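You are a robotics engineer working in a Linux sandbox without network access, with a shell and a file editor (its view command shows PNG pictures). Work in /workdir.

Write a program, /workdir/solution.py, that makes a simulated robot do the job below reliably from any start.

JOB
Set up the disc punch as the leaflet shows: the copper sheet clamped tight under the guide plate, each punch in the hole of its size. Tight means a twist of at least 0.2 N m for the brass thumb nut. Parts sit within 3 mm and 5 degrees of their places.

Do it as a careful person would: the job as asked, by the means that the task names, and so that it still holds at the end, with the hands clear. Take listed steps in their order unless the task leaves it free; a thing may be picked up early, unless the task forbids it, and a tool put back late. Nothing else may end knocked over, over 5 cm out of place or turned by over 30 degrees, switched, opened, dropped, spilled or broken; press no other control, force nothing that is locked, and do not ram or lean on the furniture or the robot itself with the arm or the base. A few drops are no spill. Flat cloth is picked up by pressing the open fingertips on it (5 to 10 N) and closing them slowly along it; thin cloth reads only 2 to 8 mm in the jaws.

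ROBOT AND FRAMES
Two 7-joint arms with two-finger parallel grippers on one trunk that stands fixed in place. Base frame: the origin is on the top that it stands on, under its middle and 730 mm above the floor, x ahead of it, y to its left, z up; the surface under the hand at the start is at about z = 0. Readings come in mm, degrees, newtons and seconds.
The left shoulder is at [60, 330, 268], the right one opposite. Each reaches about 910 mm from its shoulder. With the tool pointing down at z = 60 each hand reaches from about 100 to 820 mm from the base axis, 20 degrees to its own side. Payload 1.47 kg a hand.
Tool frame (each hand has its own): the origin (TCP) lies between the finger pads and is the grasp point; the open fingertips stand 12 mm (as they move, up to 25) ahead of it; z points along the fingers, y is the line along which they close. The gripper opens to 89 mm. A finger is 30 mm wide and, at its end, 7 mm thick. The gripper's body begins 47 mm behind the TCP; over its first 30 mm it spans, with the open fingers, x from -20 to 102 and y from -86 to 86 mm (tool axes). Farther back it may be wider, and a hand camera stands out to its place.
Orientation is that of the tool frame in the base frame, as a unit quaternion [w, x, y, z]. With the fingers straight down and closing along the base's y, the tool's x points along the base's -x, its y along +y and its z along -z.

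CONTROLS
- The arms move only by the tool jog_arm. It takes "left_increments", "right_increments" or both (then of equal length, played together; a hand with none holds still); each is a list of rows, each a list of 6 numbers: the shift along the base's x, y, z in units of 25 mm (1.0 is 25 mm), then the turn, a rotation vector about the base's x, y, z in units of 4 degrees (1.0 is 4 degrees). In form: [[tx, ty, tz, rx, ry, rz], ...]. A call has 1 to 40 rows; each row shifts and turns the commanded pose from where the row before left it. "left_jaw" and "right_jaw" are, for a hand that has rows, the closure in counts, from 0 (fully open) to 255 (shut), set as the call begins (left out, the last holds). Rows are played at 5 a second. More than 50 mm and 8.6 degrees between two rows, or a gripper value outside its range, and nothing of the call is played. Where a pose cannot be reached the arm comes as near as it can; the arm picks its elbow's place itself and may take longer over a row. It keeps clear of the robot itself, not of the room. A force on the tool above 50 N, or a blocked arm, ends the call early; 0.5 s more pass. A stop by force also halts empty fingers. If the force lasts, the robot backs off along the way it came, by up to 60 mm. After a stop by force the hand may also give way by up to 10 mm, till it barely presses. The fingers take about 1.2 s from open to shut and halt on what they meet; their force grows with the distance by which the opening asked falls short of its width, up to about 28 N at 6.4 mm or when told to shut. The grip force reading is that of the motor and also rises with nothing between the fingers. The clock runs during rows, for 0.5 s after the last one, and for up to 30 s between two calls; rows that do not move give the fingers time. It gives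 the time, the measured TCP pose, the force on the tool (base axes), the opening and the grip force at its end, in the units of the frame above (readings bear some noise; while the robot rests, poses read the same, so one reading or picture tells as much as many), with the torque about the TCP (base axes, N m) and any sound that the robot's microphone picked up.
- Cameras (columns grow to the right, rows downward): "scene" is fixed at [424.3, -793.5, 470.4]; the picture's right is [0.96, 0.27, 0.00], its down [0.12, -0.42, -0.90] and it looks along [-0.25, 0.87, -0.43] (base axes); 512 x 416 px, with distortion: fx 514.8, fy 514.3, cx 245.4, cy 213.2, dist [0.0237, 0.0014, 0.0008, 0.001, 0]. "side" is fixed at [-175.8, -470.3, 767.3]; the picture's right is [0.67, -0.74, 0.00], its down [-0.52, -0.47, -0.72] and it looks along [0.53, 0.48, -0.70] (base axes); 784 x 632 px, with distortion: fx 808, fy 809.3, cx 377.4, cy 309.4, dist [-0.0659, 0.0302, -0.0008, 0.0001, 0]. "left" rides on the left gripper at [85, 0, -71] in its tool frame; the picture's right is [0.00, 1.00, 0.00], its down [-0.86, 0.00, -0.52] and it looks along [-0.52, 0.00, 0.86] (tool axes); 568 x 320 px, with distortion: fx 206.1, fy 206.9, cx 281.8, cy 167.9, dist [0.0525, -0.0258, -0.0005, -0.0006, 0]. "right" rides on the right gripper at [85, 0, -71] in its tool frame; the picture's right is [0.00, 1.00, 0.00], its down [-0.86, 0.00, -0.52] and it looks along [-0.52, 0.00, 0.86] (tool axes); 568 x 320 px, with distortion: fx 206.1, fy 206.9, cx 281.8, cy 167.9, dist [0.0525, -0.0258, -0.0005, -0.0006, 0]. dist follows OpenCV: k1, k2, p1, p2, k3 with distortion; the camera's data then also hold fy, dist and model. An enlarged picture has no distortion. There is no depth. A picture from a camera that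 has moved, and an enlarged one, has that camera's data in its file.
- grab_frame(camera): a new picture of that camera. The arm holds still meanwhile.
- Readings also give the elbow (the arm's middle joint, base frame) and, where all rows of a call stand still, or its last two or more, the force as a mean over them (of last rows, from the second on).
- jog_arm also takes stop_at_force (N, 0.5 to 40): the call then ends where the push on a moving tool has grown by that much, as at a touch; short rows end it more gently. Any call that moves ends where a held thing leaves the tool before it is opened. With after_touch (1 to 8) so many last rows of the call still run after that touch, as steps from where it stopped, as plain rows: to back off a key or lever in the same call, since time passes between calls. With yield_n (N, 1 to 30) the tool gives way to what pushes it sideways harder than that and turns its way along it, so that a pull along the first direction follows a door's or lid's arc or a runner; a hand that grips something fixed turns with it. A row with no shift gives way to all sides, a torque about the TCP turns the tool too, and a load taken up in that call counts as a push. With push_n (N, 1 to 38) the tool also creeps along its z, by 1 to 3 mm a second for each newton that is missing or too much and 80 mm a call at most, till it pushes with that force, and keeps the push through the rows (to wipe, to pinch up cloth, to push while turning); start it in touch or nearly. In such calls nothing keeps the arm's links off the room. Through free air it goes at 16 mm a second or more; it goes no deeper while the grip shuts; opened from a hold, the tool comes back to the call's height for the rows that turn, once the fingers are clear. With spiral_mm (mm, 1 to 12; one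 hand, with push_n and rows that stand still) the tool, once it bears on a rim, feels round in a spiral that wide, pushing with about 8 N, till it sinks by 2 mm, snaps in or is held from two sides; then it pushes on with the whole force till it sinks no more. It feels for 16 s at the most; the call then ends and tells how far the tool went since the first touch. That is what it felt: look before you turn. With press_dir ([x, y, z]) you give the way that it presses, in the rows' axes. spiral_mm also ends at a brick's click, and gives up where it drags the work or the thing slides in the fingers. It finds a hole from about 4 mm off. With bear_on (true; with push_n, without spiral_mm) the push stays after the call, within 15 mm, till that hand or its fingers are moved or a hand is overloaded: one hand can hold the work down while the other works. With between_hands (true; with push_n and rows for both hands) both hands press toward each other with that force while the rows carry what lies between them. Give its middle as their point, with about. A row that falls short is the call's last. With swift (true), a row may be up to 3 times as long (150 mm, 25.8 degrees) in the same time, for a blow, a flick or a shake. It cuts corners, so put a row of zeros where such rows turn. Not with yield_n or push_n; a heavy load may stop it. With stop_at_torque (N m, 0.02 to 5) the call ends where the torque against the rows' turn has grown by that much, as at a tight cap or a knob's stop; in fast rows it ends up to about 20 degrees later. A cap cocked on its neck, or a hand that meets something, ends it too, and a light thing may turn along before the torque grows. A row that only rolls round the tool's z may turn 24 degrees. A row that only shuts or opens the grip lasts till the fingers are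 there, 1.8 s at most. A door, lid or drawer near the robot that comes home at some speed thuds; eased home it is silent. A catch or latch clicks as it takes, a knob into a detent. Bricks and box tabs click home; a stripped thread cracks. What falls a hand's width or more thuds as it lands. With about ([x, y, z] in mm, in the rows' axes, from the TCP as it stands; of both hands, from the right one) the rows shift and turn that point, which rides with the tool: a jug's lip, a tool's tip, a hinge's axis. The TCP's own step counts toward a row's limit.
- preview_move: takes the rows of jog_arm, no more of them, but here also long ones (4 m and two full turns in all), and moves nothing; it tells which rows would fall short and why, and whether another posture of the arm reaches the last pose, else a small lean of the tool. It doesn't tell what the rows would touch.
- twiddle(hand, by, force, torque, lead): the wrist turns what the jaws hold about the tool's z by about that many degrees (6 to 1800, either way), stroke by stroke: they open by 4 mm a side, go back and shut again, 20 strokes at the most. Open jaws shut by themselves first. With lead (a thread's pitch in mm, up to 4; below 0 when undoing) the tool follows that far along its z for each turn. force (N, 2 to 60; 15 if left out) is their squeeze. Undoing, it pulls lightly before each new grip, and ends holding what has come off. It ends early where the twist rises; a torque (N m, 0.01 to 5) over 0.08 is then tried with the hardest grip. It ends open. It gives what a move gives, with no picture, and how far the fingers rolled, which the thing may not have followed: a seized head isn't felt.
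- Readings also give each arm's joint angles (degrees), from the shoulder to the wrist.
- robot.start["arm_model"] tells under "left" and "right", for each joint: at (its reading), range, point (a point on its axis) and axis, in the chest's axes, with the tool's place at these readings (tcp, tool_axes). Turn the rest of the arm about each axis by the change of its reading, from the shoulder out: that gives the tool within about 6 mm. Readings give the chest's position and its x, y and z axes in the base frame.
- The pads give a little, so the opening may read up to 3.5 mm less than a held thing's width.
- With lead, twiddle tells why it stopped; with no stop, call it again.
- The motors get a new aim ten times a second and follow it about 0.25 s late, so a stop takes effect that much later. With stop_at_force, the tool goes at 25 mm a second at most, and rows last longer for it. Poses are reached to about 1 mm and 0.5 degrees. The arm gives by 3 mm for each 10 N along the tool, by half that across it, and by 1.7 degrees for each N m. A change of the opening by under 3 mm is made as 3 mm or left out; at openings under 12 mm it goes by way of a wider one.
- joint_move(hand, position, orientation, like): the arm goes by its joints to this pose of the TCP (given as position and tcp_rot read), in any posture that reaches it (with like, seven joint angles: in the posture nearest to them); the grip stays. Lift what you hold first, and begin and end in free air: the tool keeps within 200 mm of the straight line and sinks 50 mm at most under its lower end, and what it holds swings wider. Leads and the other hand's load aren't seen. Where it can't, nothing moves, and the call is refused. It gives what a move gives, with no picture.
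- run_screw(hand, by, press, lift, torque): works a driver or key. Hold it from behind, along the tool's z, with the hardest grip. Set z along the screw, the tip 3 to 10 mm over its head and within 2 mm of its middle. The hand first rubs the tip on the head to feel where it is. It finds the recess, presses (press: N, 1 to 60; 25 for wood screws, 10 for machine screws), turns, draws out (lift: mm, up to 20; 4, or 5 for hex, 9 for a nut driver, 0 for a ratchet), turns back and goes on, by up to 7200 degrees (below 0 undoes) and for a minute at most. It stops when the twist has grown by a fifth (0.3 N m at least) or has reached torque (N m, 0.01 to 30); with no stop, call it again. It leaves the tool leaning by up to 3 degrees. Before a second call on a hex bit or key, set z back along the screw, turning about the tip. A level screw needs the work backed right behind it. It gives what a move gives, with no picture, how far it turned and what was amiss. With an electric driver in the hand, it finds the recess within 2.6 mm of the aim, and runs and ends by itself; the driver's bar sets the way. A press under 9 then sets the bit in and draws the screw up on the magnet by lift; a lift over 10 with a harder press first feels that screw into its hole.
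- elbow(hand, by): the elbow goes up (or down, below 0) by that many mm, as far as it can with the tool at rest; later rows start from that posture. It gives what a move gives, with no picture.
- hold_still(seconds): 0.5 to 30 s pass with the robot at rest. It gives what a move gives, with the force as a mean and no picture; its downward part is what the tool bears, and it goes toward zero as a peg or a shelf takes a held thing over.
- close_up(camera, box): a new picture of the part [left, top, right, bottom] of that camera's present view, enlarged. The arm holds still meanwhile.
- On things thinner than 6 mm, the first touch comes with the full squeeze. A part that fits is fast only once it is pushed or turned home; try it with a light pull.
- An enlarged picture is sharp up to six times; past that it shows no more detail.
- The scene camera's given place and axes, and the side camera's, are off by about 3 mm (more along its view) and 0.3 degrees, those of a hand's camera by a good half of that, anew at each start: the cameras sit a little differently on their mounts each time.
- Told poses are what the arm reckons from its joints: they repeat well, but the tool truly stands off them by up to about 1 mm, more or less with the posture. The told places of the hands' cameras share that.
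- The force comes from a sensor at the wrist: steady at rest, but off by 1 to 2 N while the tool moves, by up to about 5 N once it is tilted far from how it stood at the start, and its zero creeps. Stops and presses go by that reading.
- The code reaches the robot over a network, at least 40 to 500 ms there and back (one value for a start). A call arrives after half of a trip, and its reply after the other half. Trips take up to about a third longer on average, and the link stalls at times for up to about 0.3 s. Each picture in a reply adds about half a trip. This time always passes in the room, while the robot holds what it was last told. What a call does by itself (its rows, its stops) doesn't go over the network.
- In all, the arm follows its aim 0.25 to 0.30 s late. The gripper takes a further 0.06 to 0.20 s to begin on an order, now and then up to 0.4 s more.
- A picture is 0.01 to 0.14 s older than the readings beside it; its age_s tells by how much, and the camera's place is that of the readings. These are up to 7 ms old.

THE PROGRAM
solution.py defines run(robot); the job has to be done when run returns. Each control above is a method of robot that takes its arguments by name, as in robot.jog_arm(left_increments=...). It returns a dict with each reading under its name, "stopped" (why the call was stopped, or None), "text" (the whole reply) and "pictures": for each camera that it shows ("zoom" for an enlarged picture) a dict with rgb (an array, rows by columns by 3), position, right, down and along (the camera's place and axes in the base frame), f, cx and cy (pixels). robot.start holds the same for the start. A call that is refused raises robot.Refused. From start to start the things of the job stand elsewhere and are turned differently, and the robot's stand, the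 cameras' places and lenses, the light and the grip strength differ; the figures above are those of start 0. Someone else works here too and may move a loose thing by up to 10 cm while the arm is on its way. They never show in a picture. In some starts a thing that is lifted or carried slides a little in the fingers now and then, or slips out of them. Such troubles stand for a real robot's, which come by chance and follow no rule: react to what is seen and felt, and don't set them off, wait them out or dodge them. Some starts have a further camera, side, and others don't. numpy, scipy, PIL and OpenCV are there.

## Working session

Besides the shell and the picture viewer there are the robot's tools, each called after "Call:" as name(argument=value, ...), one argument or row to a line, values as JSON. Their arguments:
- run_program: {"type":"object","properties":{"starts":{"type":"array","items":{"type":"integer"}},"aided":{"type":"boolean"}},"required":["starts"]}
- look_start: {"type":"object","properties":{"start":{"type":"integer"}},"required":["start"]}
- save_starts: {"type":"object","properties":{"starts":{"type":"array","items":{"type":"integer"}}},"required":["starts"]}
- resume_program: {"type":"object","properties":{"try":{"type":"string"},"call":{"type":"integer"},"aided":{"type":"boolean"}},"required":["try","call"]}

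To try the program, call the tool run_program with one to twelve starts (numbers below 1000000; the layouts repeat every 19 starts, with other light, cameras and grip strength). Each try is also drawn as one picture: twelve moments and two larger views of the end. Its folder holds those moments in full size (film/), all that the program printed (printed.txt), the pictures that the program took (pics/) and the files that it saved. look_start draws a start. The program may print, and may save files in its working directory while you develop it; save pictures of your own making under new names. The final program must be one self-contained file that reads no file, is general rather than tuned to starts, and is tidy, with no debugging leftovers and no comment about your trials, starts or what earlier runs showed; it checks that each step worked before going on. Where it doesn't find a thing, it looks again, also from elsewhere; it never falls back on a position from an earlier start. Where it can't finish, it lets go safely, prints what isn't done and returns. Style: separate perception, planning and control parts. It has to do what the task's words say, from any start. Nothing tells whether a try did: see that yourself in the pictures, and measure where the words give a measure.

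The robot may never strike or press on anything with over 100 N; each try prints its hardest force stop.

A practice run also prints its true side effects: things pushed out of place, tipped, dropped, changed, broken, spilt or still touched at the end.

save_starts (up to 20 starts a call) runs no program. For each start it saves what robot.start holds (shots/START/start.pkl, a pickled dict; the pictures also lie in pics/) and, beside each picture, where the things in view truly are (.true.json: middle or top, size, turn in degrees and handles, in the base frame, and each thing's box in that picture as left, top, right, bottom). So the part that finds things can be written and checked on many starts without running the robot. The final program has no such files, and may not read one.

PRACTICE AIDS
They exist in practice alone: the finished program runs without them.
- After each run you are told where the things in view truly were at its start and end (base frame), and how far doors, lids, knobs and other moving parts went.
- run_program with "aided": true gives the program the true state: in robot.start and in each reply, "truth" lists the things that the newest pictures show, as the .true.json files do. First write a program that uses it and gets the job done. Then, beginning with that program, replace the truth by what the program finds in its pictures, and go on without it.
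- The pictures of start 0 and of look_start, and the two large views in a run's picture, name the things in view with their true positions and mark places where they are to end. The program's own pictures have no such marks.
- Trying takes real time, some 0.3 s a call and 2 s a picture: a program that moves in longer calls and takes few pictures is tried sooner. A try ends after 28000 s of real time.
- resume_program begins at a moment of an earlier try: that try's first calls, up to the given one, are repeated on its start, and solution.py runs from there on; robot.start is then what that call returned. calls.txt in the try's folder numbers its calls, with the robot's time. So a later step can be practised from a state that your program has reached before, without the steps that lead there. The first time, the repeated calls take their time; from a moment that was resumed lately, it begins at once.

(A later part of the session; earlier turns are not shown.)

View /workdir/v/side1.png

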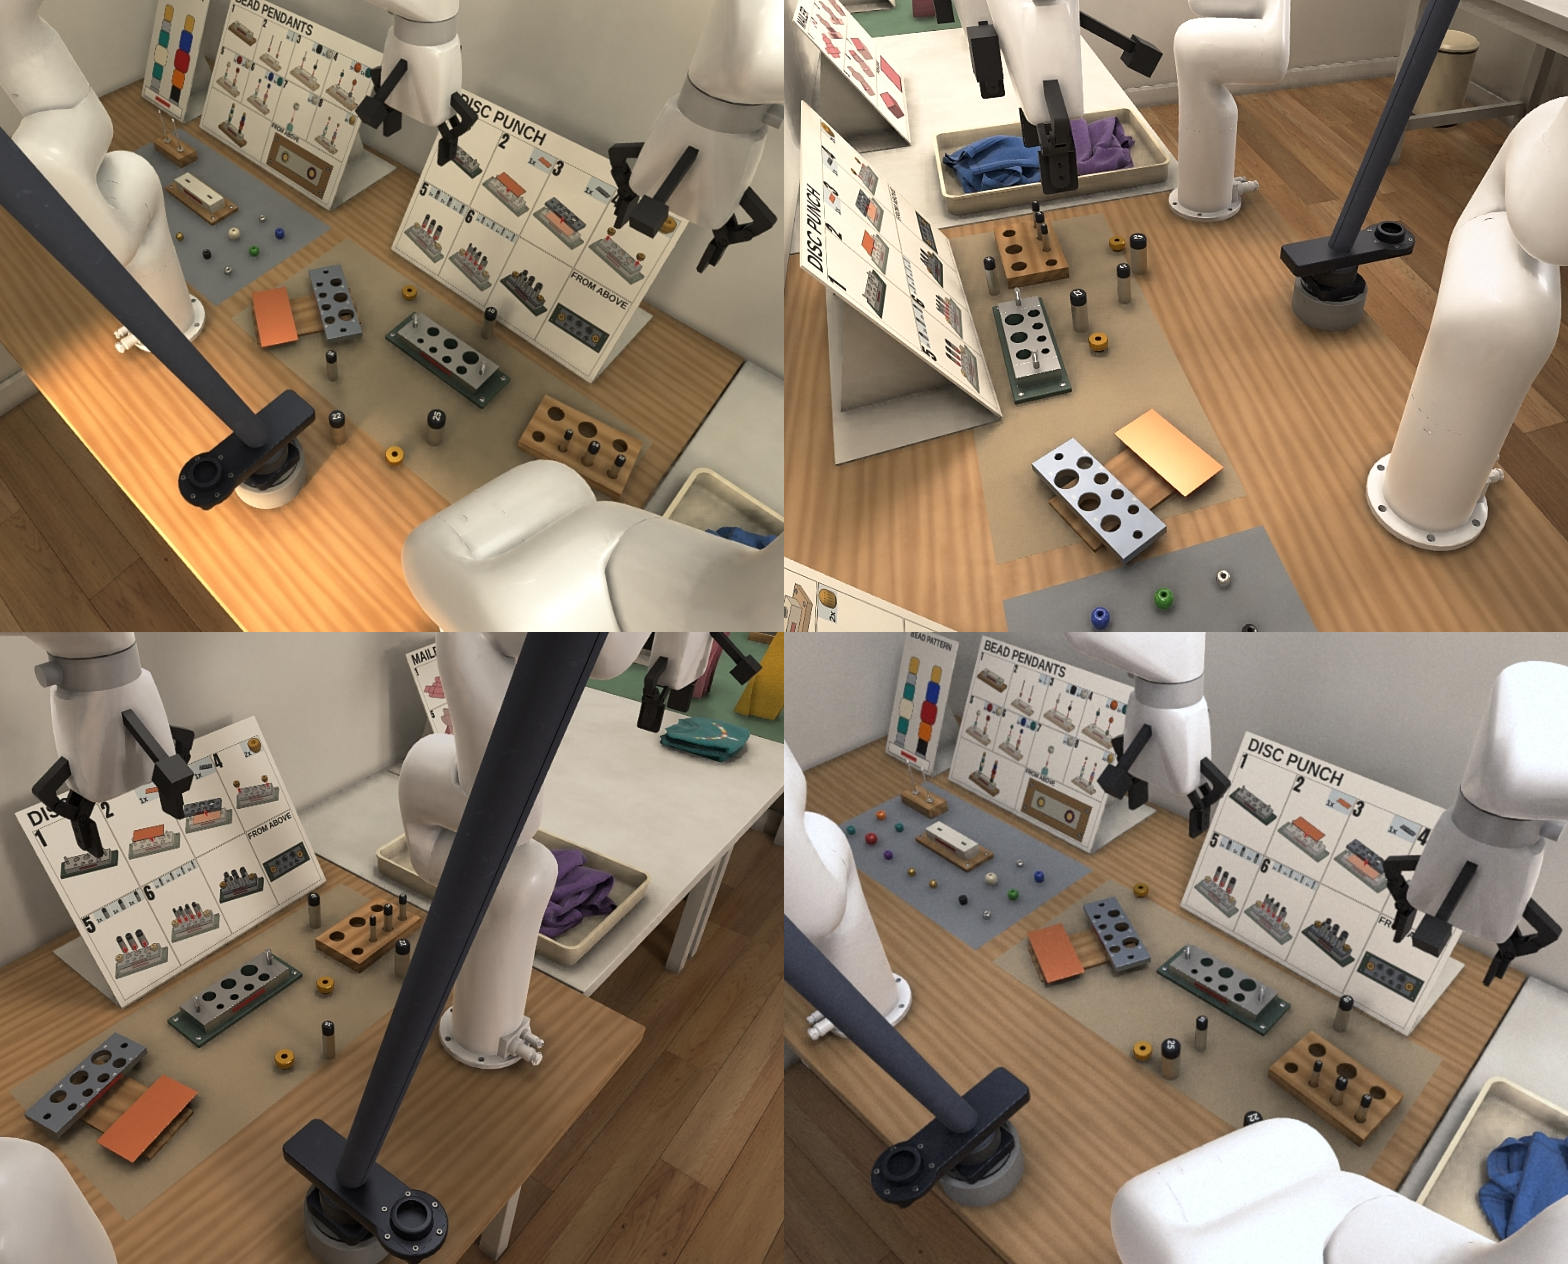

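View /workdir/v/side2.png

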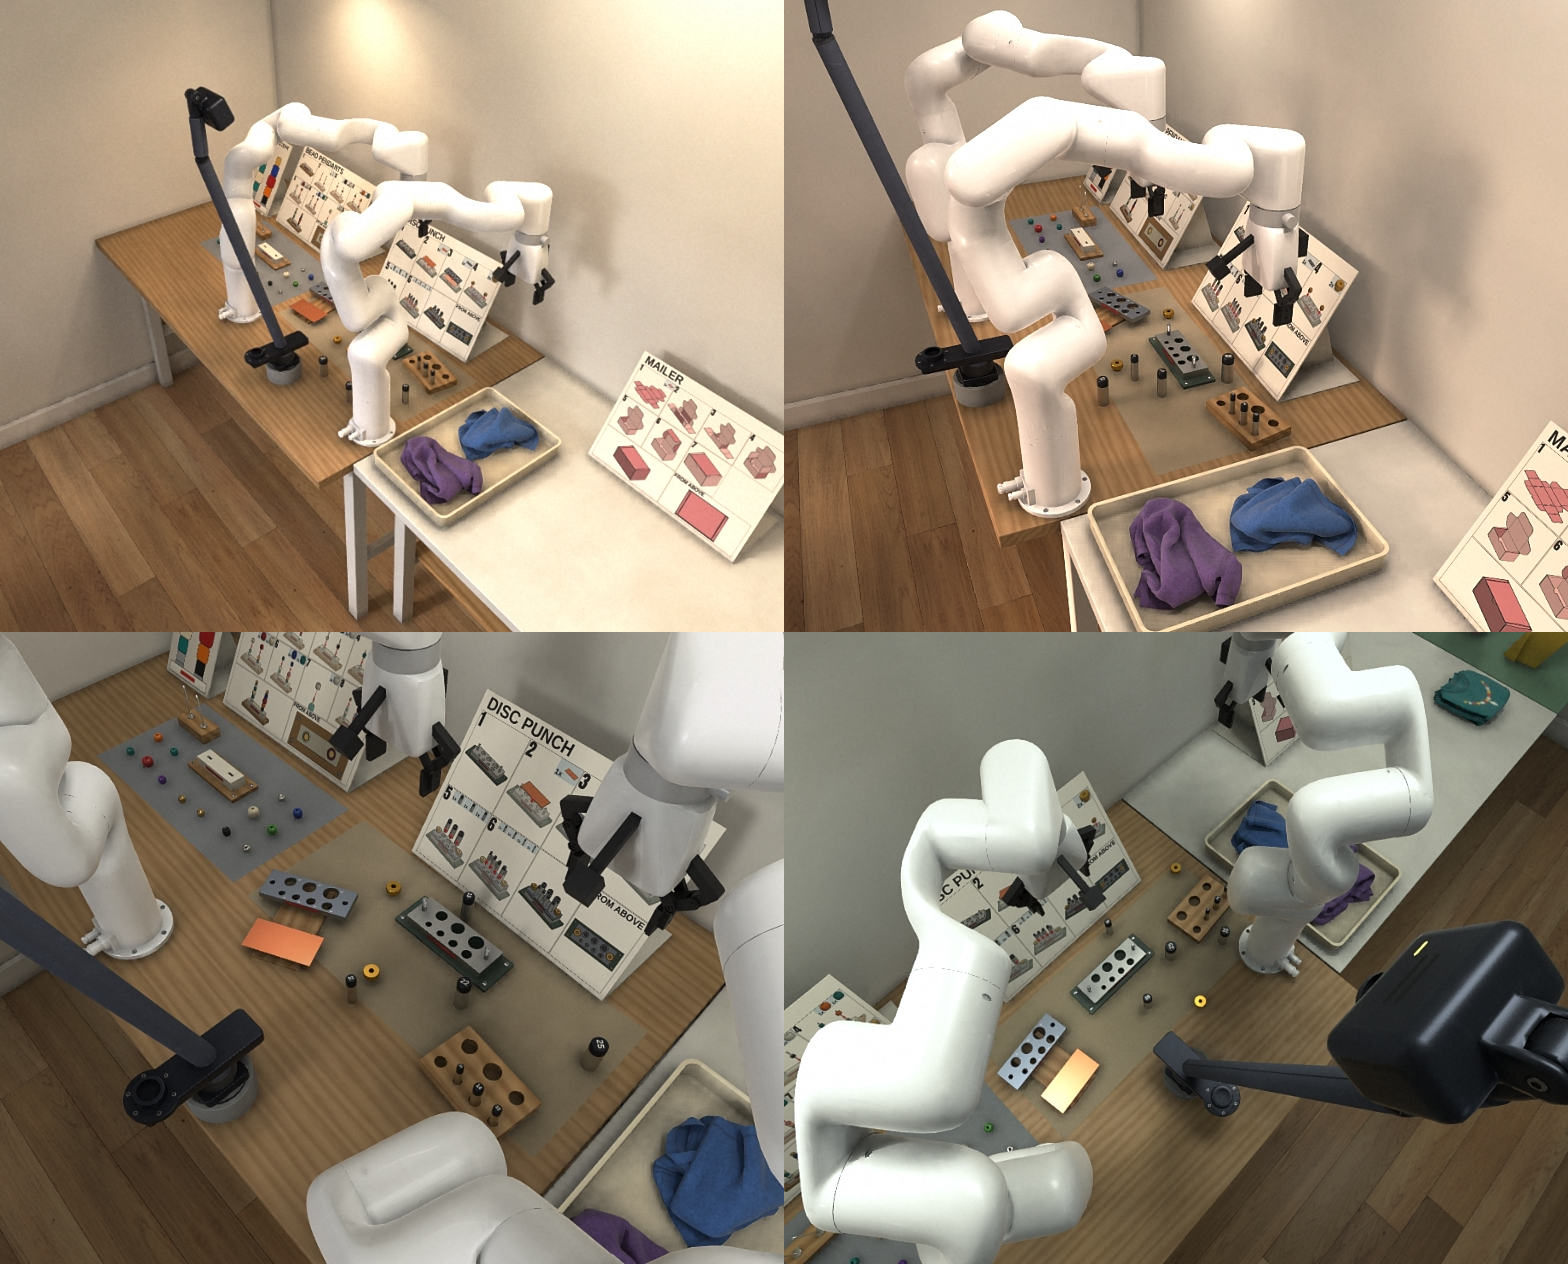

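View /workdir/v/side3.png

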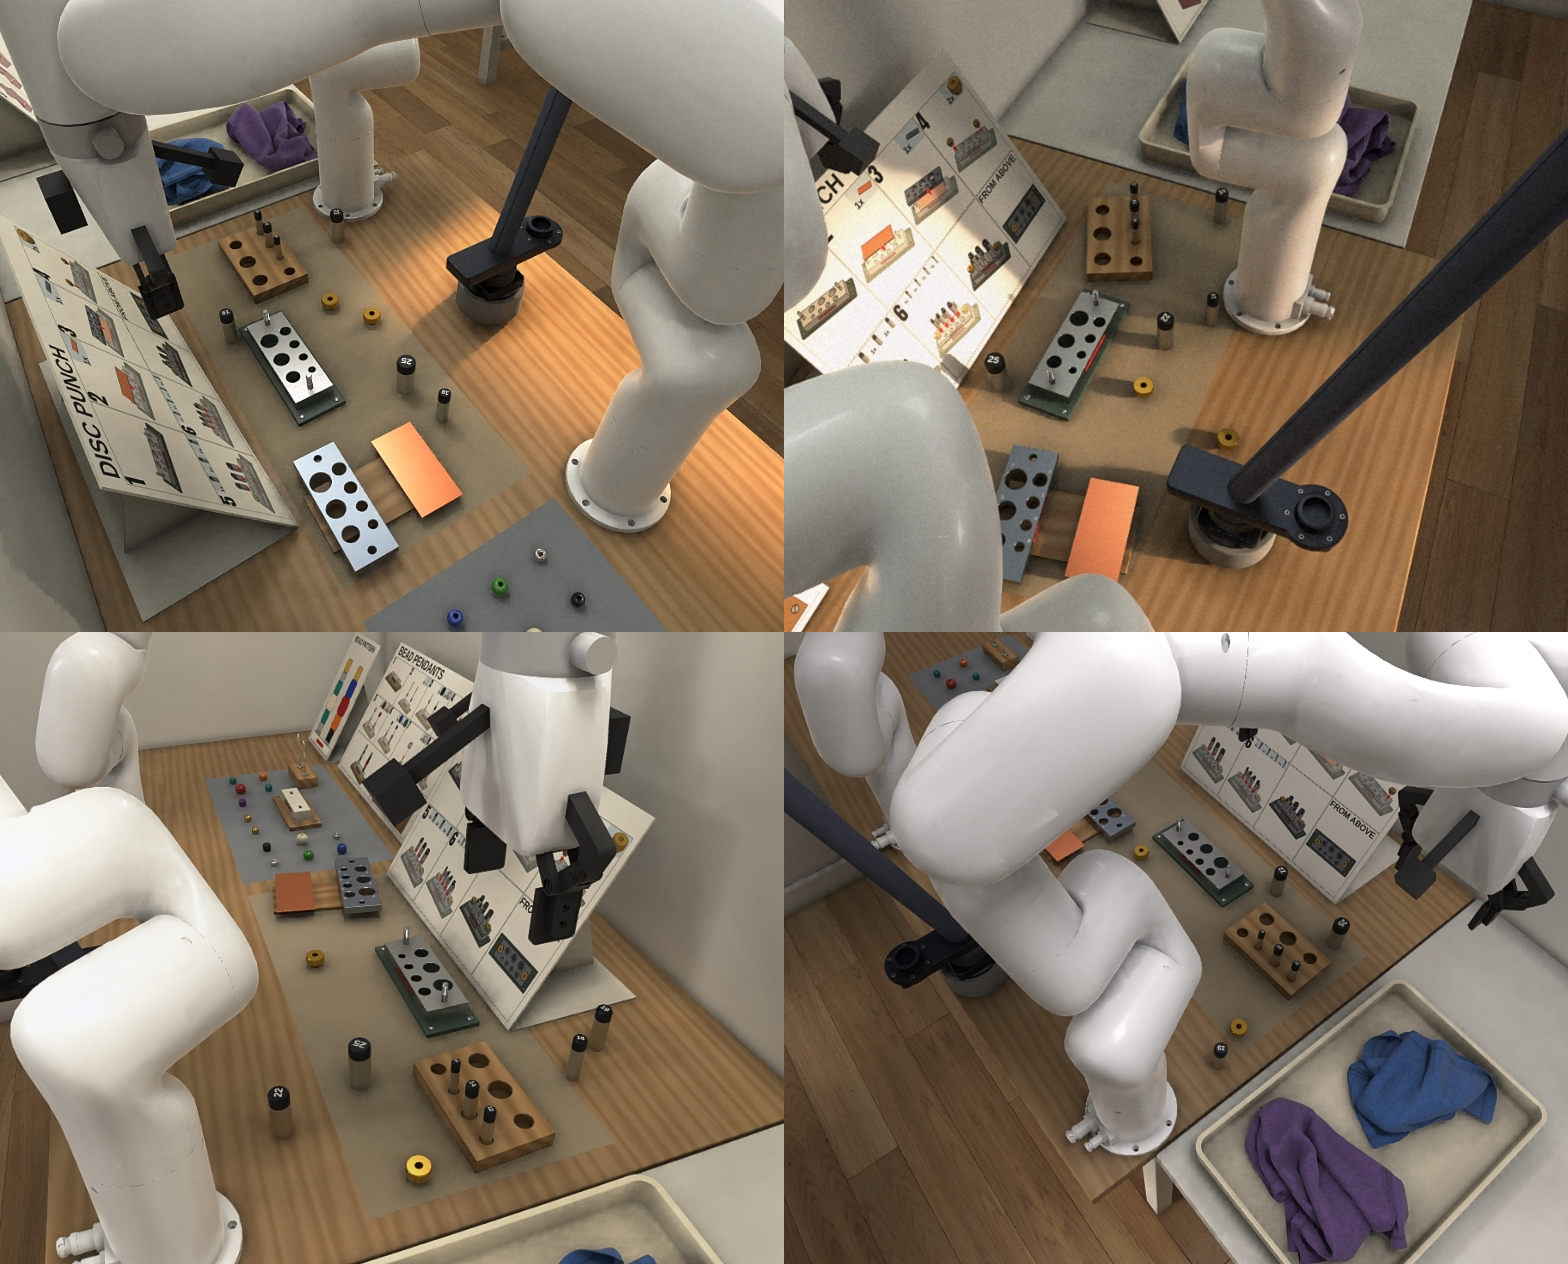

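View /workdir/v/side4.png

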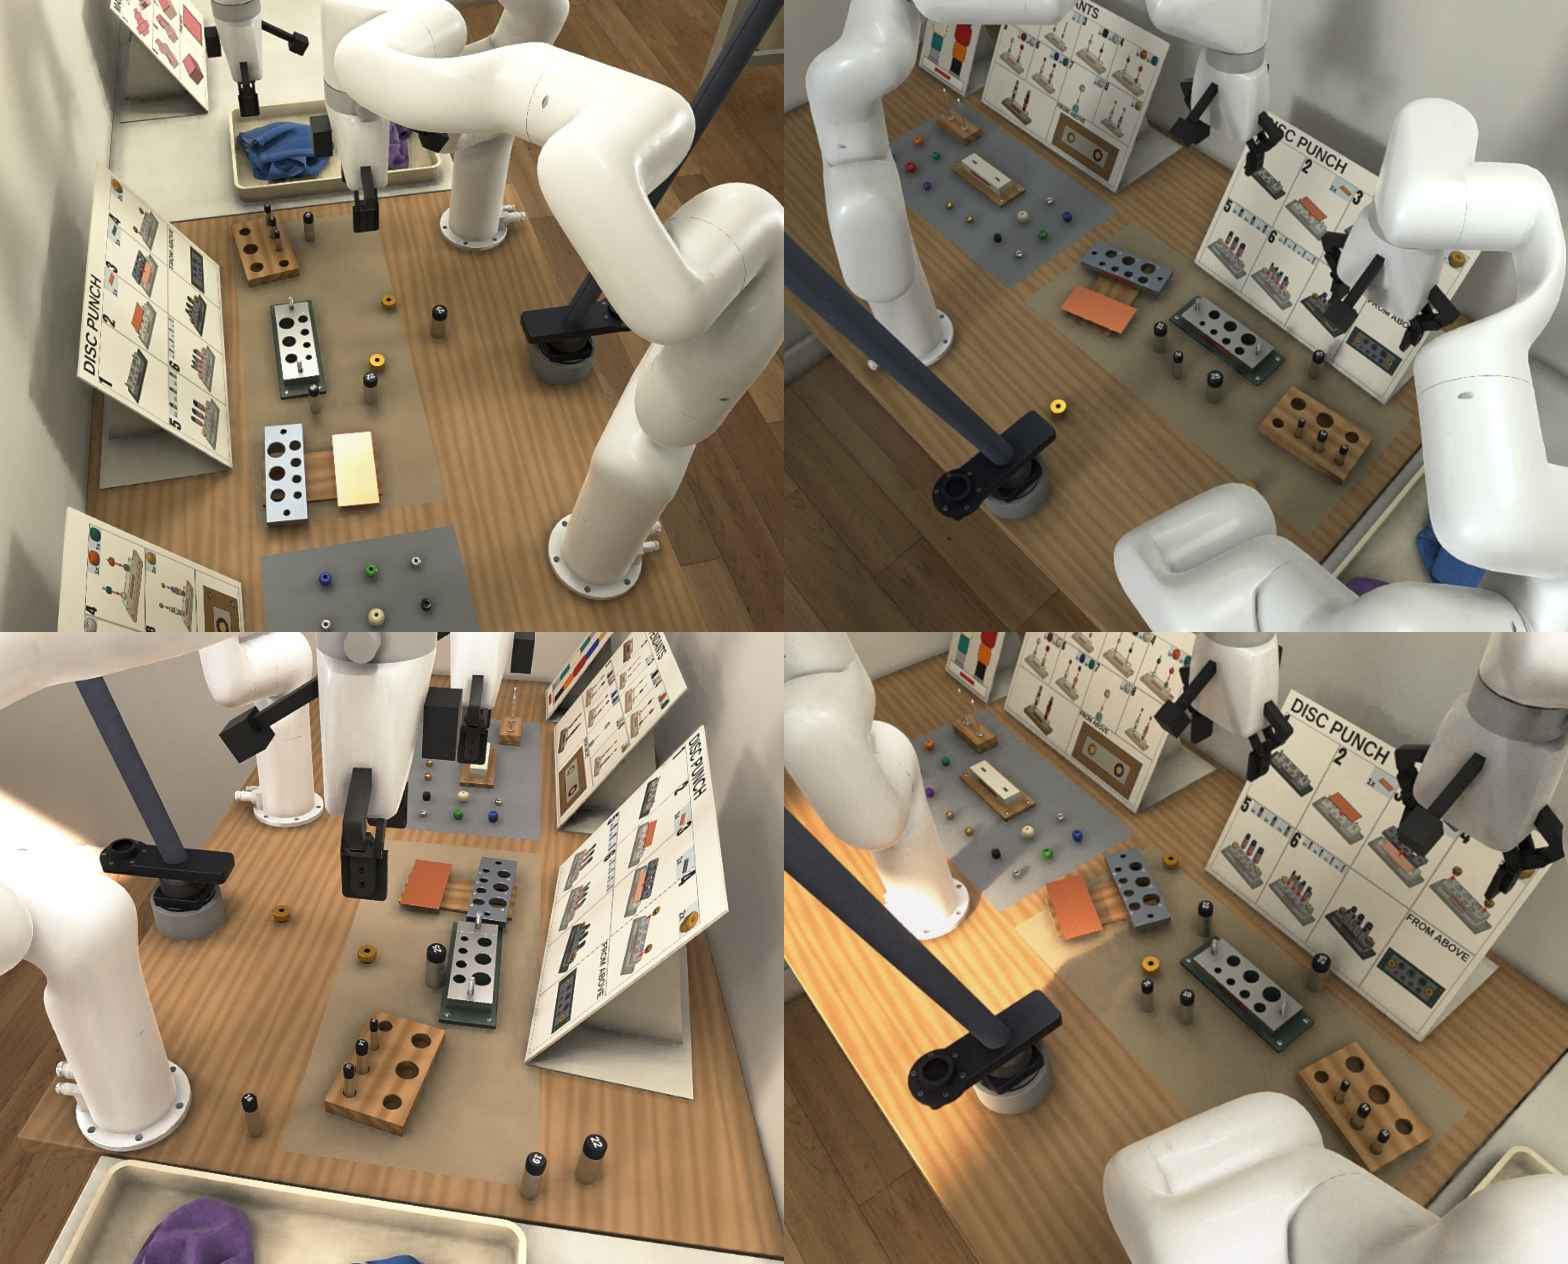

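```bash
cd /workdir && cat > solution.py <<'E'
import numpy as np, pickle, time
def go(robot,hand,cur,tgt):
    d=np.array(tgt,float)-np.array(cur,float)
    n=int(np.ceil(np.linalg.norm(d)/40))
    rows=[list(d/n/25)+[0,0,0]]*n+[[0]*6]*2
    return robot.jog_arm(**{hand+'_increments':rows})
def run(robot):
    s=robot.start
    print([k for k in s]); print(s.get('truth'))
    print(dir(robot))
    for box in ([440,60,600,190],[560,110,760,270],[395,160,555,290],[500,230,690,400],[370,300,540,440],[250,200,420,340],[500,370,680,520]):
        r=robot.close_up(camera='side',box=box)
    print(r['text']); print({k:(v if k!='rgb' else v.shape) for k,v in r['pictures']['zoom'].items()})
    r=go(robot,'left',s['left_position'],[420,-50,230]); print(r['text'], list(r), list(r['pictures']))
    for box in ([100,100,284,220],[284,100,468,220],[180,180,388,320],[184,0,384,112]):
        r=robot.close_up(camera='left',box=box)
    print(r['text']); print({k:(v if k!='rgb' else v.shape) for k,v in r['pictures']['zoom'].items()})
    r=go(robot,'left',[420,-50,230],[320,-50,110]); print(r['text'])
    r=robot.grab_frame(camera='left'); print(r['text']); print(r.get('truth'))
    r=robot.close_up(camera='left',box=[134,60,434,230])
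    r=go(robot,'left',[320,-50,110],[330,188,110]); print(r['text'])
    r=robot.grab_frame(camera='left')
    r=robot.close_up(camera='left',box=[134,30,434,230])
    r=go(robot,'left',[330,188,110],[215,-50,130]); print(r['text'])
    r=robot.grab_frame(camera='left')
    r=robot.close_up(camera='left',box=[134,30,434,230])
E
```

```text
(no output)
```

Call:
run_program(
  starts=[1],
  aided=true,
)

```text
start 1: the program ran to its end; ended at 10 s after 21 calls; force stops 0; side effects: none; picture: runs/002_start1/film.png
truly, at the start (base frame, mm): copper sheet middle [279.0, 186.0, 17.0], turned -88.0 degrees; guide plate middle [379.0, 189.0, 21.0], turned -88.0 degrees; ten millimetre punch middle [334.0, -222.0, 35.0], turned -82.0 degrees; twelve millimetre punch middle [344.0, -294.0, 35.0], turned -82.0 degrees; fourteen millimetre punch middle [339.0, -258.0, 35.0], turned -82.0 degrees; sixteen millimetre punch middle [195.0, -148.0, 30.0], turned 14.0 degrees; nineteen millimetre punch middle [190.0, -101.0, 30.0], turned -153.0 degrees; twenty-two millimetre punch middle [253.0, -241.0, 30.0], turned -147.0 degrees; twenty-five millimetre punch middle [211.0, -55.0, 30.0], turned 80.0 degrees; brass thumb nut middle [226.0, 41.0, 9.0], turned 95.0 degrees; brass thumb nut middle [397.0, -117.0, 9.0], turned 32.0 degrees; punch stand middle [360.0, -237.0, 10.0], turned -82.0 degrees; punch leaflet middle [532.0, -48.0, 133.0], turned -90.0 degrees; blue t-shirt middle [288.0, -548.0, 27.0], its own corners (two of the hem, then the upper outer ends) [[337.0, -493.0, 39.0], [338.0, -644.0, 6.0], [192.0, -563.0, 5.0], [320.0, -474.0, 31.0]], the middle of its top edge [333.0, -482.0, 6.0], 25% lying open; plate rest middle [329.0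, 188.0, 8.0], turned -88.0 degrees; shirt tray middle [190.0, -556.0, 20.0], turned -90.0 degrees
truly, at the end (base frame, mm): copper sheet middle [279.0, 186.0, 17.0], turned -88.0 degrees; guide plate middle [379.0, 189.0, 21.0], turned -88.0 degrees; ten millimetre punch middle [334.0, -222.0, 35.0], turned -82.0 degrees; twelve millimetre punch middle [344.0, -294.0, 35.0], turned -82.0 degrees; fourteen millimetre punch middle [339.0, -258.0, 35.0], turned -82.0 degrees; sixteen millimetre punch middle [195.0, -148.0, 30.0], turned 14.0 degrees; nineteen millimetre punch middle [190.0, -101.0, 30.0], turned -153.0 degrees; twenty-two millimetre punch middle [253.0, -241.0, 30.0], turned -147.0 degrees; twenty-five millimetre punch middle [211.0, -55.0, 30.0], turned 80.0 degrees; brass thumb nut middle [226.0, 41.0, 9.0], turned 95.0 degrees; brass thumb nut middle [397.0, -117.0, 9.0], turned 32.0 degrees; punch stand middle [360.0, -237.0, 10.0], turned -82.0 degrees; plate rest middle [329.0, 188.0, 8.0], turned -88.0 degrees; punch leaflet middle [532.0, -48.0, 133.0], turned -90.0 degrees; blue t-shirt middle [288.0, -548.0, 27.0], its own corners (two of the hem, then the upper outer ends) [[337.0, -493.0, 39.0], [338.0, -644.0, 6.0], [192.0, -563.0, 5.0], [320.0, -474.0, 31.0]], the middle of its top edge [333.0, -482.0, 6.0], 25% lying open; silver spacer bead middle [201.0, 348.0, 5.0], turned -90.0 degrees
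0], 'size': [420.0, 193.0, 265.0], 'yaw': -90.0, 'tilt': 0, 'foot_top_z': [0.0, 265.0]}, {'name': 'punch stand', 'centre': [360.0, -237.0, 10.0], 'size': [148.0, 92.0, 20.0], 'yaw': -82.0, 'tilt': 0, 'foot_top_z': [0.0, 20.0]}, {'name': 'plate rest', 'centre': [329.0, 188.0, 8.0], 'size': [80.0, 170.0, 16.0], 'yaw': -88.0, 'tilt': 0, 'foot_top_z': [0.0, 16.0]}, {'name': 'blue t-shirt', 'centre': [288.0, -548.0, 27.0], 'corners': [[183.0, -573.0, 7.0], [332.0, -649.0, 13.0], [355.0, -493.0, 6.0], [236.0, -474.0, 12.0]], 'top_z': 74.0, 'own_corners': [[337.0, -493.0, 39.0], [338.0, -644.0, 6.0], [192.0, -563.0, 5.0], [320.0, -474.0, 31.0]], 'lies_open': 0.25, 'neck': [333.0, -482.0, 6.0]}, {'name': 'blue barrel bead', 'centre': [325.0, 353.0, 9.0], 'size': [18.0, 18.0, 18.0], 'yaw': -90.0, 'tilt': 0, 'foot_top_z': [0.0, 18.0]}]
time: 7.6
left_position: [329.6, 188.1, 110.2]
left_tcp_rot: [0.001, -0.001, 1.0, 0.0]
left_wrist_force: [-0.3, 0.3, -0.1]
left_mean force: [-0.28, 0.78, -0.18]
left_torque: [-0.04, -0.05, 0.01]
left_gripper_width: 88.7
left_grip_force: 0.1
left_joint angles: [22.5, -21.5, 5.6, 159.4, 3.1, 41.9, -154.5]
left_elbow: [4.1, 348.3, 560.1]
right_position: [478.6, -352.2, 277.9]
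right_tcp_rot: [0.001, -0.001, 1.0, 0.0]
right_wrist_force: [0.1, 0.0, 0.0]
right_mean force: [0.15, 0.0, -0.03]
right_torque: [0.0, 0.02, 0.0]
right_gripper_width: 88.7
right_grip_force: 0.1
right_joint angles: [71.7, -29.4, -62.1, 119.4, -26.5, 76.8, -160.6]
right_elbow: [66.1, -461.0, 535.0]
left joints allow a turn about the tool's z of: [70.0, -360.0]
chest position: [0.0, 0.1, 268.0]
chest axes: [[1.0, 0.0, 0.0], [0.0, 1.0, 0.0], [0.0, 0.0, 1.0]]
time: 10.2
left_position: [215.0, -49.8, 130.1]
left_tcp_rot: [0.001, 0.0, 1.0, 0.0]
left_wrist_force: [0.0, 0.3, 0.1]
left_mean force: [-0.1, -0.2, 0.13]
left_torque: [-0.04, 0.0, -0.01]
left_gripper_width: 88.7
left_grip_force: 0.2
left_joint angles: [37.5, -3.6, 30.3, 137.9, 2.4, 45.1, -114.0]
left_elbow: [65.0, 293.0, 563.1]
right_position: [478.5, -352.3, 277.9]
right_tcp_rot: [0.001, -0.001, 1.0, 0.0]
right_wrist_force: [0.2, 0.0, 0.0]
right_mean force: [0.11, -0.02, 0.03]
right_torque: [0.01, 0.02, 0.0]
right_gripper_width: 88.7
right_grip_force: 0.0
right_joint angles: [71.7, -29.4, -62.1, 119.4, -26.5, 76.8, -160.6]
right_elbow: [66.1, -461.0, 535.0]
left joints allow a turn about the tool's z of: [60.0, -290.0]
chest position: [0.0, 0.1, 268.0]
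chest axes: [[1.0, 0.0, 0.0], [0.0, 1.0, 0.0], [0.0, 0.0, 1.0]]
```

```bash
cd /workdir; ls -R runs/002_start1 | head -80; cat runs/002_start1/calls.txt; cut -c1-1500 runs/002_start1/printed.txt | head -120
```

```text
runs/002_start1:
calls.txt
film
film.png
pics
printed.txt
solution.py

runs/002_start1/film:
00_0s.png
01_0s.png
02_5s.png
03_5s.png
04_5s.png
05_5s.png
06_10s.png
07_10s.png
08_10s.png
09_10s.png
10_10s.png
11_10s.png

runs/002_start1/pics:
000_left.json
000_left.png
000_right.json
000_right.png
000_scene.json
000_scene.png
000_side.json
000_side.png
001_zoom.json
001_zoom.png
002_zoom.json
002_zoom.png
003_zoom.json
003_zoom.png
004_zoom.json
004_zoom.png
005_zoom.json
005_zoom.png
006_zoom.json
006_zoom.png
007_zoom.json
007_zoom.png
009_zoom.json
009_zoom.png
010_zoom.json
010_zoom.png
011_zoom.json
011_zoom.png
012_zoom.json
012_zoom.png
015_left.json
015_left.png
016_zoom.json
016_zoom.png
018_left.json
018_left.png
019_zoom.json
019_zoom.png
022_left.json
022_left.png
023_zoom.json
023_zoom.png
1 0.1 s close_up
2 0.2 s close_up
3 0.3 s close_up
4 0.4 s close_up
5 0.6 s close_up
6 0.7 s close_up
7 0.8 s close_up
8 2.9 s jog_arm
9 3.0 s close_up
10 3.1 s close_up
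11 3.2 s close_up
12 3.3 s close_up
13 5.2 s jog_arm
14 5.2 s grab_frame
15 5.3 s close_up
16 7.6 s jog_arm
17 7.7 s grab_frame
18 7.8 s close_up
19 10.2 s jog_arm
20 10.3 s grab_frame
21 10.4 s close_up
['stopped', 'text', 'time', 'left_position', 'left_tcp_rot', 'left_wrist_force', 'left_torque', 'left_gripper_width', 'left_grip_force', 'left_joint angles', 'left_elbow', 'right_position', 'right_tcp_rot', 'right_wrist_force', 'right_torque', 'right_gripper_width', 'right_grip_force', 'right_joint angles', 'right_elbow', 'chest position', 'chest axes', 'truth', 'pictures', 'arm_model']
[{'name': 'copper sheet', 'centre': [279.0, 186.0, 17.0], 'size': [118.0, 58.0, 1.0], 'yaw': -88.0, 'tilt': 0, 'foot_top_z': [16.0, 17.0]}, {'name': 'guide plate', 'centre': [379.0, 189.0, 21.0], 'size': [156.0, 56.0, 11.0], 'yaw': -88.0, 'tilt': 0, 'foot_top_z': [16.0, 27.0]}, {'name': 'ten millimetre punch', 'centre': [334.0, -222.0, 35.0], 'size': [10.0, 10.0, 60.0], 'yaw': -82.0, 'tilt': 0, 'foot_top_z': [5.0, 65.0]}, {'name': 'twelve millimetre punch', 'centre': [344.0, -294.0, 35.0], 'size': [12.0, 12.0, 60.0], 'yaw': -82.0, 'tilt': 0, 'foot_top_z': [5.0, 65.0]}, {'name': 'fourteen millimetre punch', 'centre': [339.0, -258.0, 35.0], 'size': [14.0, 14.0, 60.0], 'yaw': -82.0, 'tilt': 0, 'foot_top_z': [5.0, 65.0]}, {'name': 'sixteen millimetre punch', 'centre': [195.0, -148.0, 30.0], 'size': [16.0, 16.0, 60.0], 'yaw': 14.0, 'tilt': 0, 'foot_top_z': [0.0, 60.0]}, {'name': 'nineteen millimetre punch', 'centre': [190.0, -101.0, 30.0], 'size': [19.0, 19.0, 60.0], 'yaw': -153.0, 'tilt': 0, 'foot_top_z': [0.0, 60.0]}, {'name': 'twenty-two millimetre punch', 'centre': [253.0, -241.0, 30.0], 'size': [22.0, 22.0, 60.0], 'yaw': -147.0, 'tilt': 0, 'foot_top_z': [0.0, 60.0]}, {'name': 'twenty-five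 millimetre punch', 'centre': [211.0, -55.0, 30.0], 'size': [25.0, 25.0, 60.0], 'yaw': 80.0, 'tilt': 0, 'foot_top_z': [0.0, 60.0]}, {'name': 'brass thumb nut', 'centre': [226.0, 41.0, 9.0], 'size': [26.0, 26.0, 17.0], 'yaw': 95.0, 'tilt': 0, 'foot_top_z': [0.0, 17.0]}, {'name': 'brass thumb n
['Refused', '__class__', '__delattr__', '__dict__', '__dir__', '__doc__', '__eq__', '__firstlineno__', '__format__', '__ge__', '__getattr__', '__getattribute__', '__getstate__', '__gt__', '__hash__', '__init__', '__init_subclass__', '__le__', '__lt__', '__module__', '__ne__', '__new__', '__reduce__', '__reduce_ex__', '__repr__', '__setattr__', '__sizeof__', '__static_attributes__', '__str__', '__subclasshook__', '__weakref__', '_answer', '_n', 'start']
4.17 times; it has an f, cx and cy of its own
{'position': array([-189.4, -414.3,  869.2]), 'right': array([ 0.7013, -0.7129,  0.    ]), 'down': array([-0.544 , -0.5351, -0.6464]), 'along': array([ 0.4608,  0.4533, -0.763 ]), 'f': 3370.1, 'cx': -503.6, 'cy': -253.0, 'age_s': 0.017, 'rgb': (636, 784, 3)}
time: 2.9
left_position: [419.4, -50.4, 229.7]
left_tcp_rot: [0.001, 0.0, 1.0, 0.0]
left_wrist_force: [-0.2, 0.2, 0.0]
left_mean force: [0.25, -0.17, -0.41]
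left_torque: [-0.03, -0.03, 0.0]
left_gripper_width: 88.7
left_grip_force: 0.1
left_joint angles: [30.2, 10.5, 17.8, 104.3, -3.6, 65.7, -130.8]
left_elbow: [141.0, 263.8, 547.2]
right_position: [478.6, -352.4, 277.9]
right_tcp_rot: [0.001, -0.001, 1.0, 0.0]
right_wrist_force: [0.2, 0.1, 0.1]
right_mean force: [0.11, 0.06, 0.07]
right_torque: [-0.02, 0.03, 0.0]
right_gripper_width: 88.7
right_grip_force: 0.2
right_joint angles: [71.7, -29.5, -62.2, 119.4, -26.5, 76.8, -160.6]
right_elbow: [66.1, -461.0, 535.0]
left joints allow a turn about the tool's z of: [40.0, -310.0]
chest position: [0.0, 0.1, 268.0]
chest axes: [[1.0, 0.0, 0.0], [0.0, 1.0, 0.0], [0.0, 0.0, 1.0]] ['stopped', 'text', 'time', 'left_position', 'left_tcp_rot', 'left_wrist_force', 'left_mean force', 'left_torque', 'left_gripper_width', 'left_grip_force', 'left_joint angles', 'left_elbow', 'right_position', 'right_tcp_rot', 'right_wrist_force', 'right_mean force', 'right_torque', 'right_gripper_width', 'right_grip_force', 'right_joint angles', 'right_elbow', "left joints allow a turn about the tool's z of", 'chest position', 'chest axes', 'truth', 'pictures'] []
2.88 times; it has an f, cx and cy of its own
{'position': array([333.3, -50.6, 300.6]), 'right': array([ 3.e-04,  1.e+00, -1.e-04]), 'down': array([ 8.552e-01, -2.000e-04,  5.182e-01]), 'along': array([ 5.182e-01, -2.000e-04, -8.552e-01]), 'f': 593.6, 'cx': 277.4, 'cy': 473.6, 'age_s': 0.038, 'rgb': (319, 568, 3)}
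time: 5.2
left_position: [319.3, -50.1, 110.0]
left_tcp_rot: [0.001, 0.0, 1.0, 0.0]
left_wrist_force: [-0.3, 0.1, 0.4]
left_mean force: [-0.32, -0.14, -0.11]
left_torque: [-0.01, -0.04, 0.0]
left_gripper_width: 88.7
left_grip_force: 0.1
left_joint angles: [34.4, 8.3, 21.6, 128.6, -4.6, 43.6, -120.9]
left_elbow: [124.1, 263.0, 550.9]
right_position: [478.5, -352.2, 277.9]
right_tcp_rot: [0.001, -0.001, 1.0, 0.0]
right_wrist_force: [0.1, 0.0, 0.1]
right_mean force: [0.15, 0.02, 0.05]
right_torque: [0.0, 0.02, 0.0]
right_gripper_width: 88.7
right_grip_force: 0.1
right_joint angles: [71.7, -29.5, -62.1, 119.4, -26.5, 76.8, -160.6]
right_elbow: [66.1, -461.0, 535.0]
left joints allow a turn about the tool's z of: [50.0, -300.0]
chest position: [0.0, 0.1, 268.0]
chest axes: [[1.0, 0.0, 0.0], [0.0, 1.0, 0.0], [0.0, 0.0, 1.0]]
taken
[{'name': 'copper sheet', 'centre': [279.0, 186.0, 17.0], 'size': [118.0, 58.0, 1.0], 'yaw': -88.0, 'tilt': 0, 'foot_top_z': [16.0, 17.0]}, {'name': 'guide plate', 'centre': [379.0, 189.0, 21.0], 'size': [156.0, 56.0, 11.0], 'yaw': -88.0, 'tilt': 0, 'foot_top_z': [16.0, 27.0]}, {'name': 'ten millimetre punch', 'centre': [334.0, -222.0, 35.0], 'size': [10.0, 10.0, 60.0], 'yaw': -82.0, 'tilt': 0, 'foot_top_z': [5.0, 65.0]}, {'name': 'twelve millimetre punch', 'centre': [344.0, -294.0, 35.0], 'size': [12.0, 12.0, 60.0], 'yaw': -82.0, 'tilt': 0, 'foot_top_z': [5.0, 65.0]}, {'name': 'fourteen millimetre punch', 'centre': [339.0, -258.0, 35.0], 'size': [14.0, 14.0, 60.0], 'yaw': -82.0, 'tilt': 0, 'foot_top_z': [5.0, 65.0]}, {'name': 'sixteen millimetre punch', 'centre': [195.0, -148.0, 30.0], 'size': [16.0, 16.0, 60.0], 'yaw': 14.0, 'tilt': 0, 'foot_top_z': [0.0, 60.0]}, {'name': 'nineteen millimetre punch', 'centre': [190.0, -101.0, 30.0], 'size': [19.0,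 19.0, 60.0], 'yaw': -153.0, 'tilt': 0, 'foot_top_z': [0.0, 60.0]}, {'name': 'twenty-two millimetre punch', 'centre': [253.0, -241.0, 30.0], 'size': [22.0, 22.0, 60.0], 'yaw': -147.0, 'tilt': 0, 'foot_top_z': [0.0, 60.0]}, {'name': 'twenty-five millimetre punch', 'centre': [211.0, -55.0, 30.0], 'size': [25.0, 25.0, 60.0], 'yaw': 80.0, 'tilt': 0, 'foot_top_z': [0.0, 60.0]}, {'name': 'brass thumb nut', 'centre': [226.0, 41.0, 9.0], 'size': [26.0, 26.0, 17.0], 'yaw': 95.0, 'tilt': 0, 'foot_top_z': [0.0, 17.0]}, {'name': 'brass thumb n
time: 7.6
left_position: [329.6, 188.1, 110.2]
left_tcp_rot: [0.001, -0.001, 1.0, 0.0]
left_wrist_force: [-0.3, 0.3, -0.1]
left_mean force: [-0.28, 0.78, -0.18]
left_torque: [-0.04, -0.05, 0.01]
left_gripper_width: 88.7
left_grip_force: 0.1
left_joint angles: [22.5, -21.5, 5.6, 159.4, 3.1, 41.9, -154.5]
left_elbow: [4.1, 348.3, 560.1]
right_position: [478.6, -352.2, 277.9]
right_tcp_rot: [0.001, -0.001, 1.0, 0.0]
right_wrist_force: [0.1, 0.0, 0.0]
right_mean force: [0.15, 0.0, -0.03]
right_torque: [0.0, 0.02, 0.0]
right_gripper_width: 88.7
right_grip_force: 0.1
right_joint angles: [71.7, -29.4, -62.1, 119.4, -26.5, 76.8, -160.6]
right_elbow: [66.1, -461.0, 535.0]
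left joints allow a turn about the tool's z of: [70.0, -360.0]
chest position: [0.0, 0.1, 268.0]
chest axes: [[1.0, 0.0, 0.0], [0.0, 1.0, 0.0], [0.0, 0.0, 1.0]]
time: 10.2
left_position: [215.0, -49.8, 130.1]
left_tcp_rot: [0.001, 0.0, 1.0, 0.0]
left_wrist_force: [0.0, 0.3, 0.1]
left_mean force: [-0.1, -0.2, 0.13]
left_torque: [-0.04, 0.0, -0.01]
left_gripper_width: 88.7
left_grip_force: 0.2
left_joint angles: [37.5, -3.6, 30.3, 137.9, 2.4, 45.1, -114.0]
left_elbow: [65.0, 293.0, 563.1]
right_position: [478.5, -352.3, 277.9]
right_tcp_rot: [0.001, -0.001, 1.0, 0.0]
right_wrist_force: [0.2, 0.0, 0.0]
right_mean force: [0.11, -0.02, 0.03]
right_torque: [0.01, 0.02, 0.0]
right_gripper_width: 88.7
right_grip_force: 0.0
right_joint angles: [71.7, -29.4, -62.1, 119.4, -26.5, 76.8, -160.6]
right_elbow: [66.1, -461.0, 535.0]
left joints allow a turn about the tool's z of: [60.0, -290.0]
chest position: [0.0, 0.1, 268.0]
chest axes: [[1.0, 0.0, 0.0], [0.0, 1.0, 0.0], [0.0, 0.0, 1.0]]
```

View /workdir/runs/002_start1/film.png

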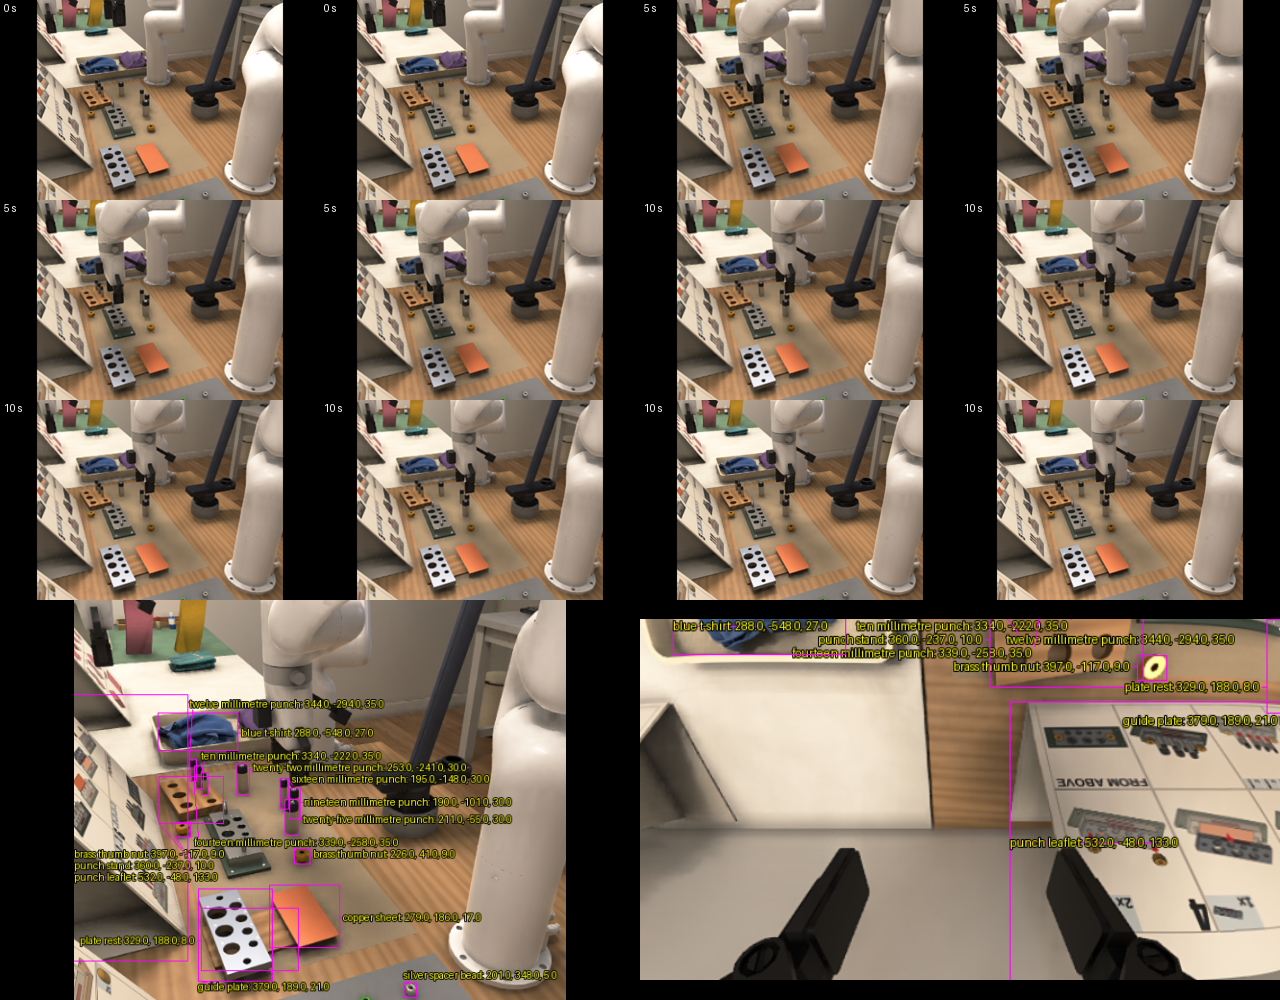

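```bash
cd /workdir && cat > dev/tile.py <<'E'
import sys
from PIL import Image, ImageDraw
# usage: tile.py out cols [rot] [s=scale] files...
out=sys.argv[1]; cols=int(sys.argv[2]); fs=sys.argv[3:]
rot=False; sc=1
while fs[0]=='rot' or fs[0].startswith('s='):
    if fs[0]=='rot': rot=True
    else: sc=float(fs[0][2:])
    fs=fs[1:]
ims=[Image.open(f).convert('RGB') for f in fs]
if rot: ims=[i.rotate(180) for i in ims]
if sc!=1: ims=[i.resize((int(i.width*sc),int(i.height*sc)),Image.LANCZOS) for i in ims]
w=max(i.width for i in ims); h=max(i.height for i in ims)
rows=(len(ims)+cols-1)//cols
im=Image.new('RGB',(w*cols,h*rows))
for k,i in enumerate(ims):
    ImageDraw.Draw(i).text((2,2),'/'.join(fs[k].replace('/pics','').split('/')[-2:]),fill=(255,0,255))
    im.paste(i,((k%cols)*w,(k//cols)*h))
im.save(out); print(im.size)
E
P=runs/002_start1/pics; python3 dev/tile.py v/a.png 2 $P/001_zoom.png $P/002_zoom.png $P/003_zoom.png $P/004_zoom.png;  python3 dev/tile.py v/b.png 2 rot s=1.4 $P/009_zoom.png $P/010_zoom.png $P/011_zoom.png $P/012_zoom.png; python3 dev/tile.py v/c.png 2 $P/005_zoom.png $P/006_zoom.png $P/007_zoom.png; python3 dev/tile.py v/d.png 2 s=1.4 $P/015_left.png $P/016_zoom.png $P/018_left.png $P/019_zoom.png $P/022_left.png $P/023_zoom.png
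```

```text
(1568, 1272)
(1590, 892)
(1568, 1272)
(1590, 1344)
```

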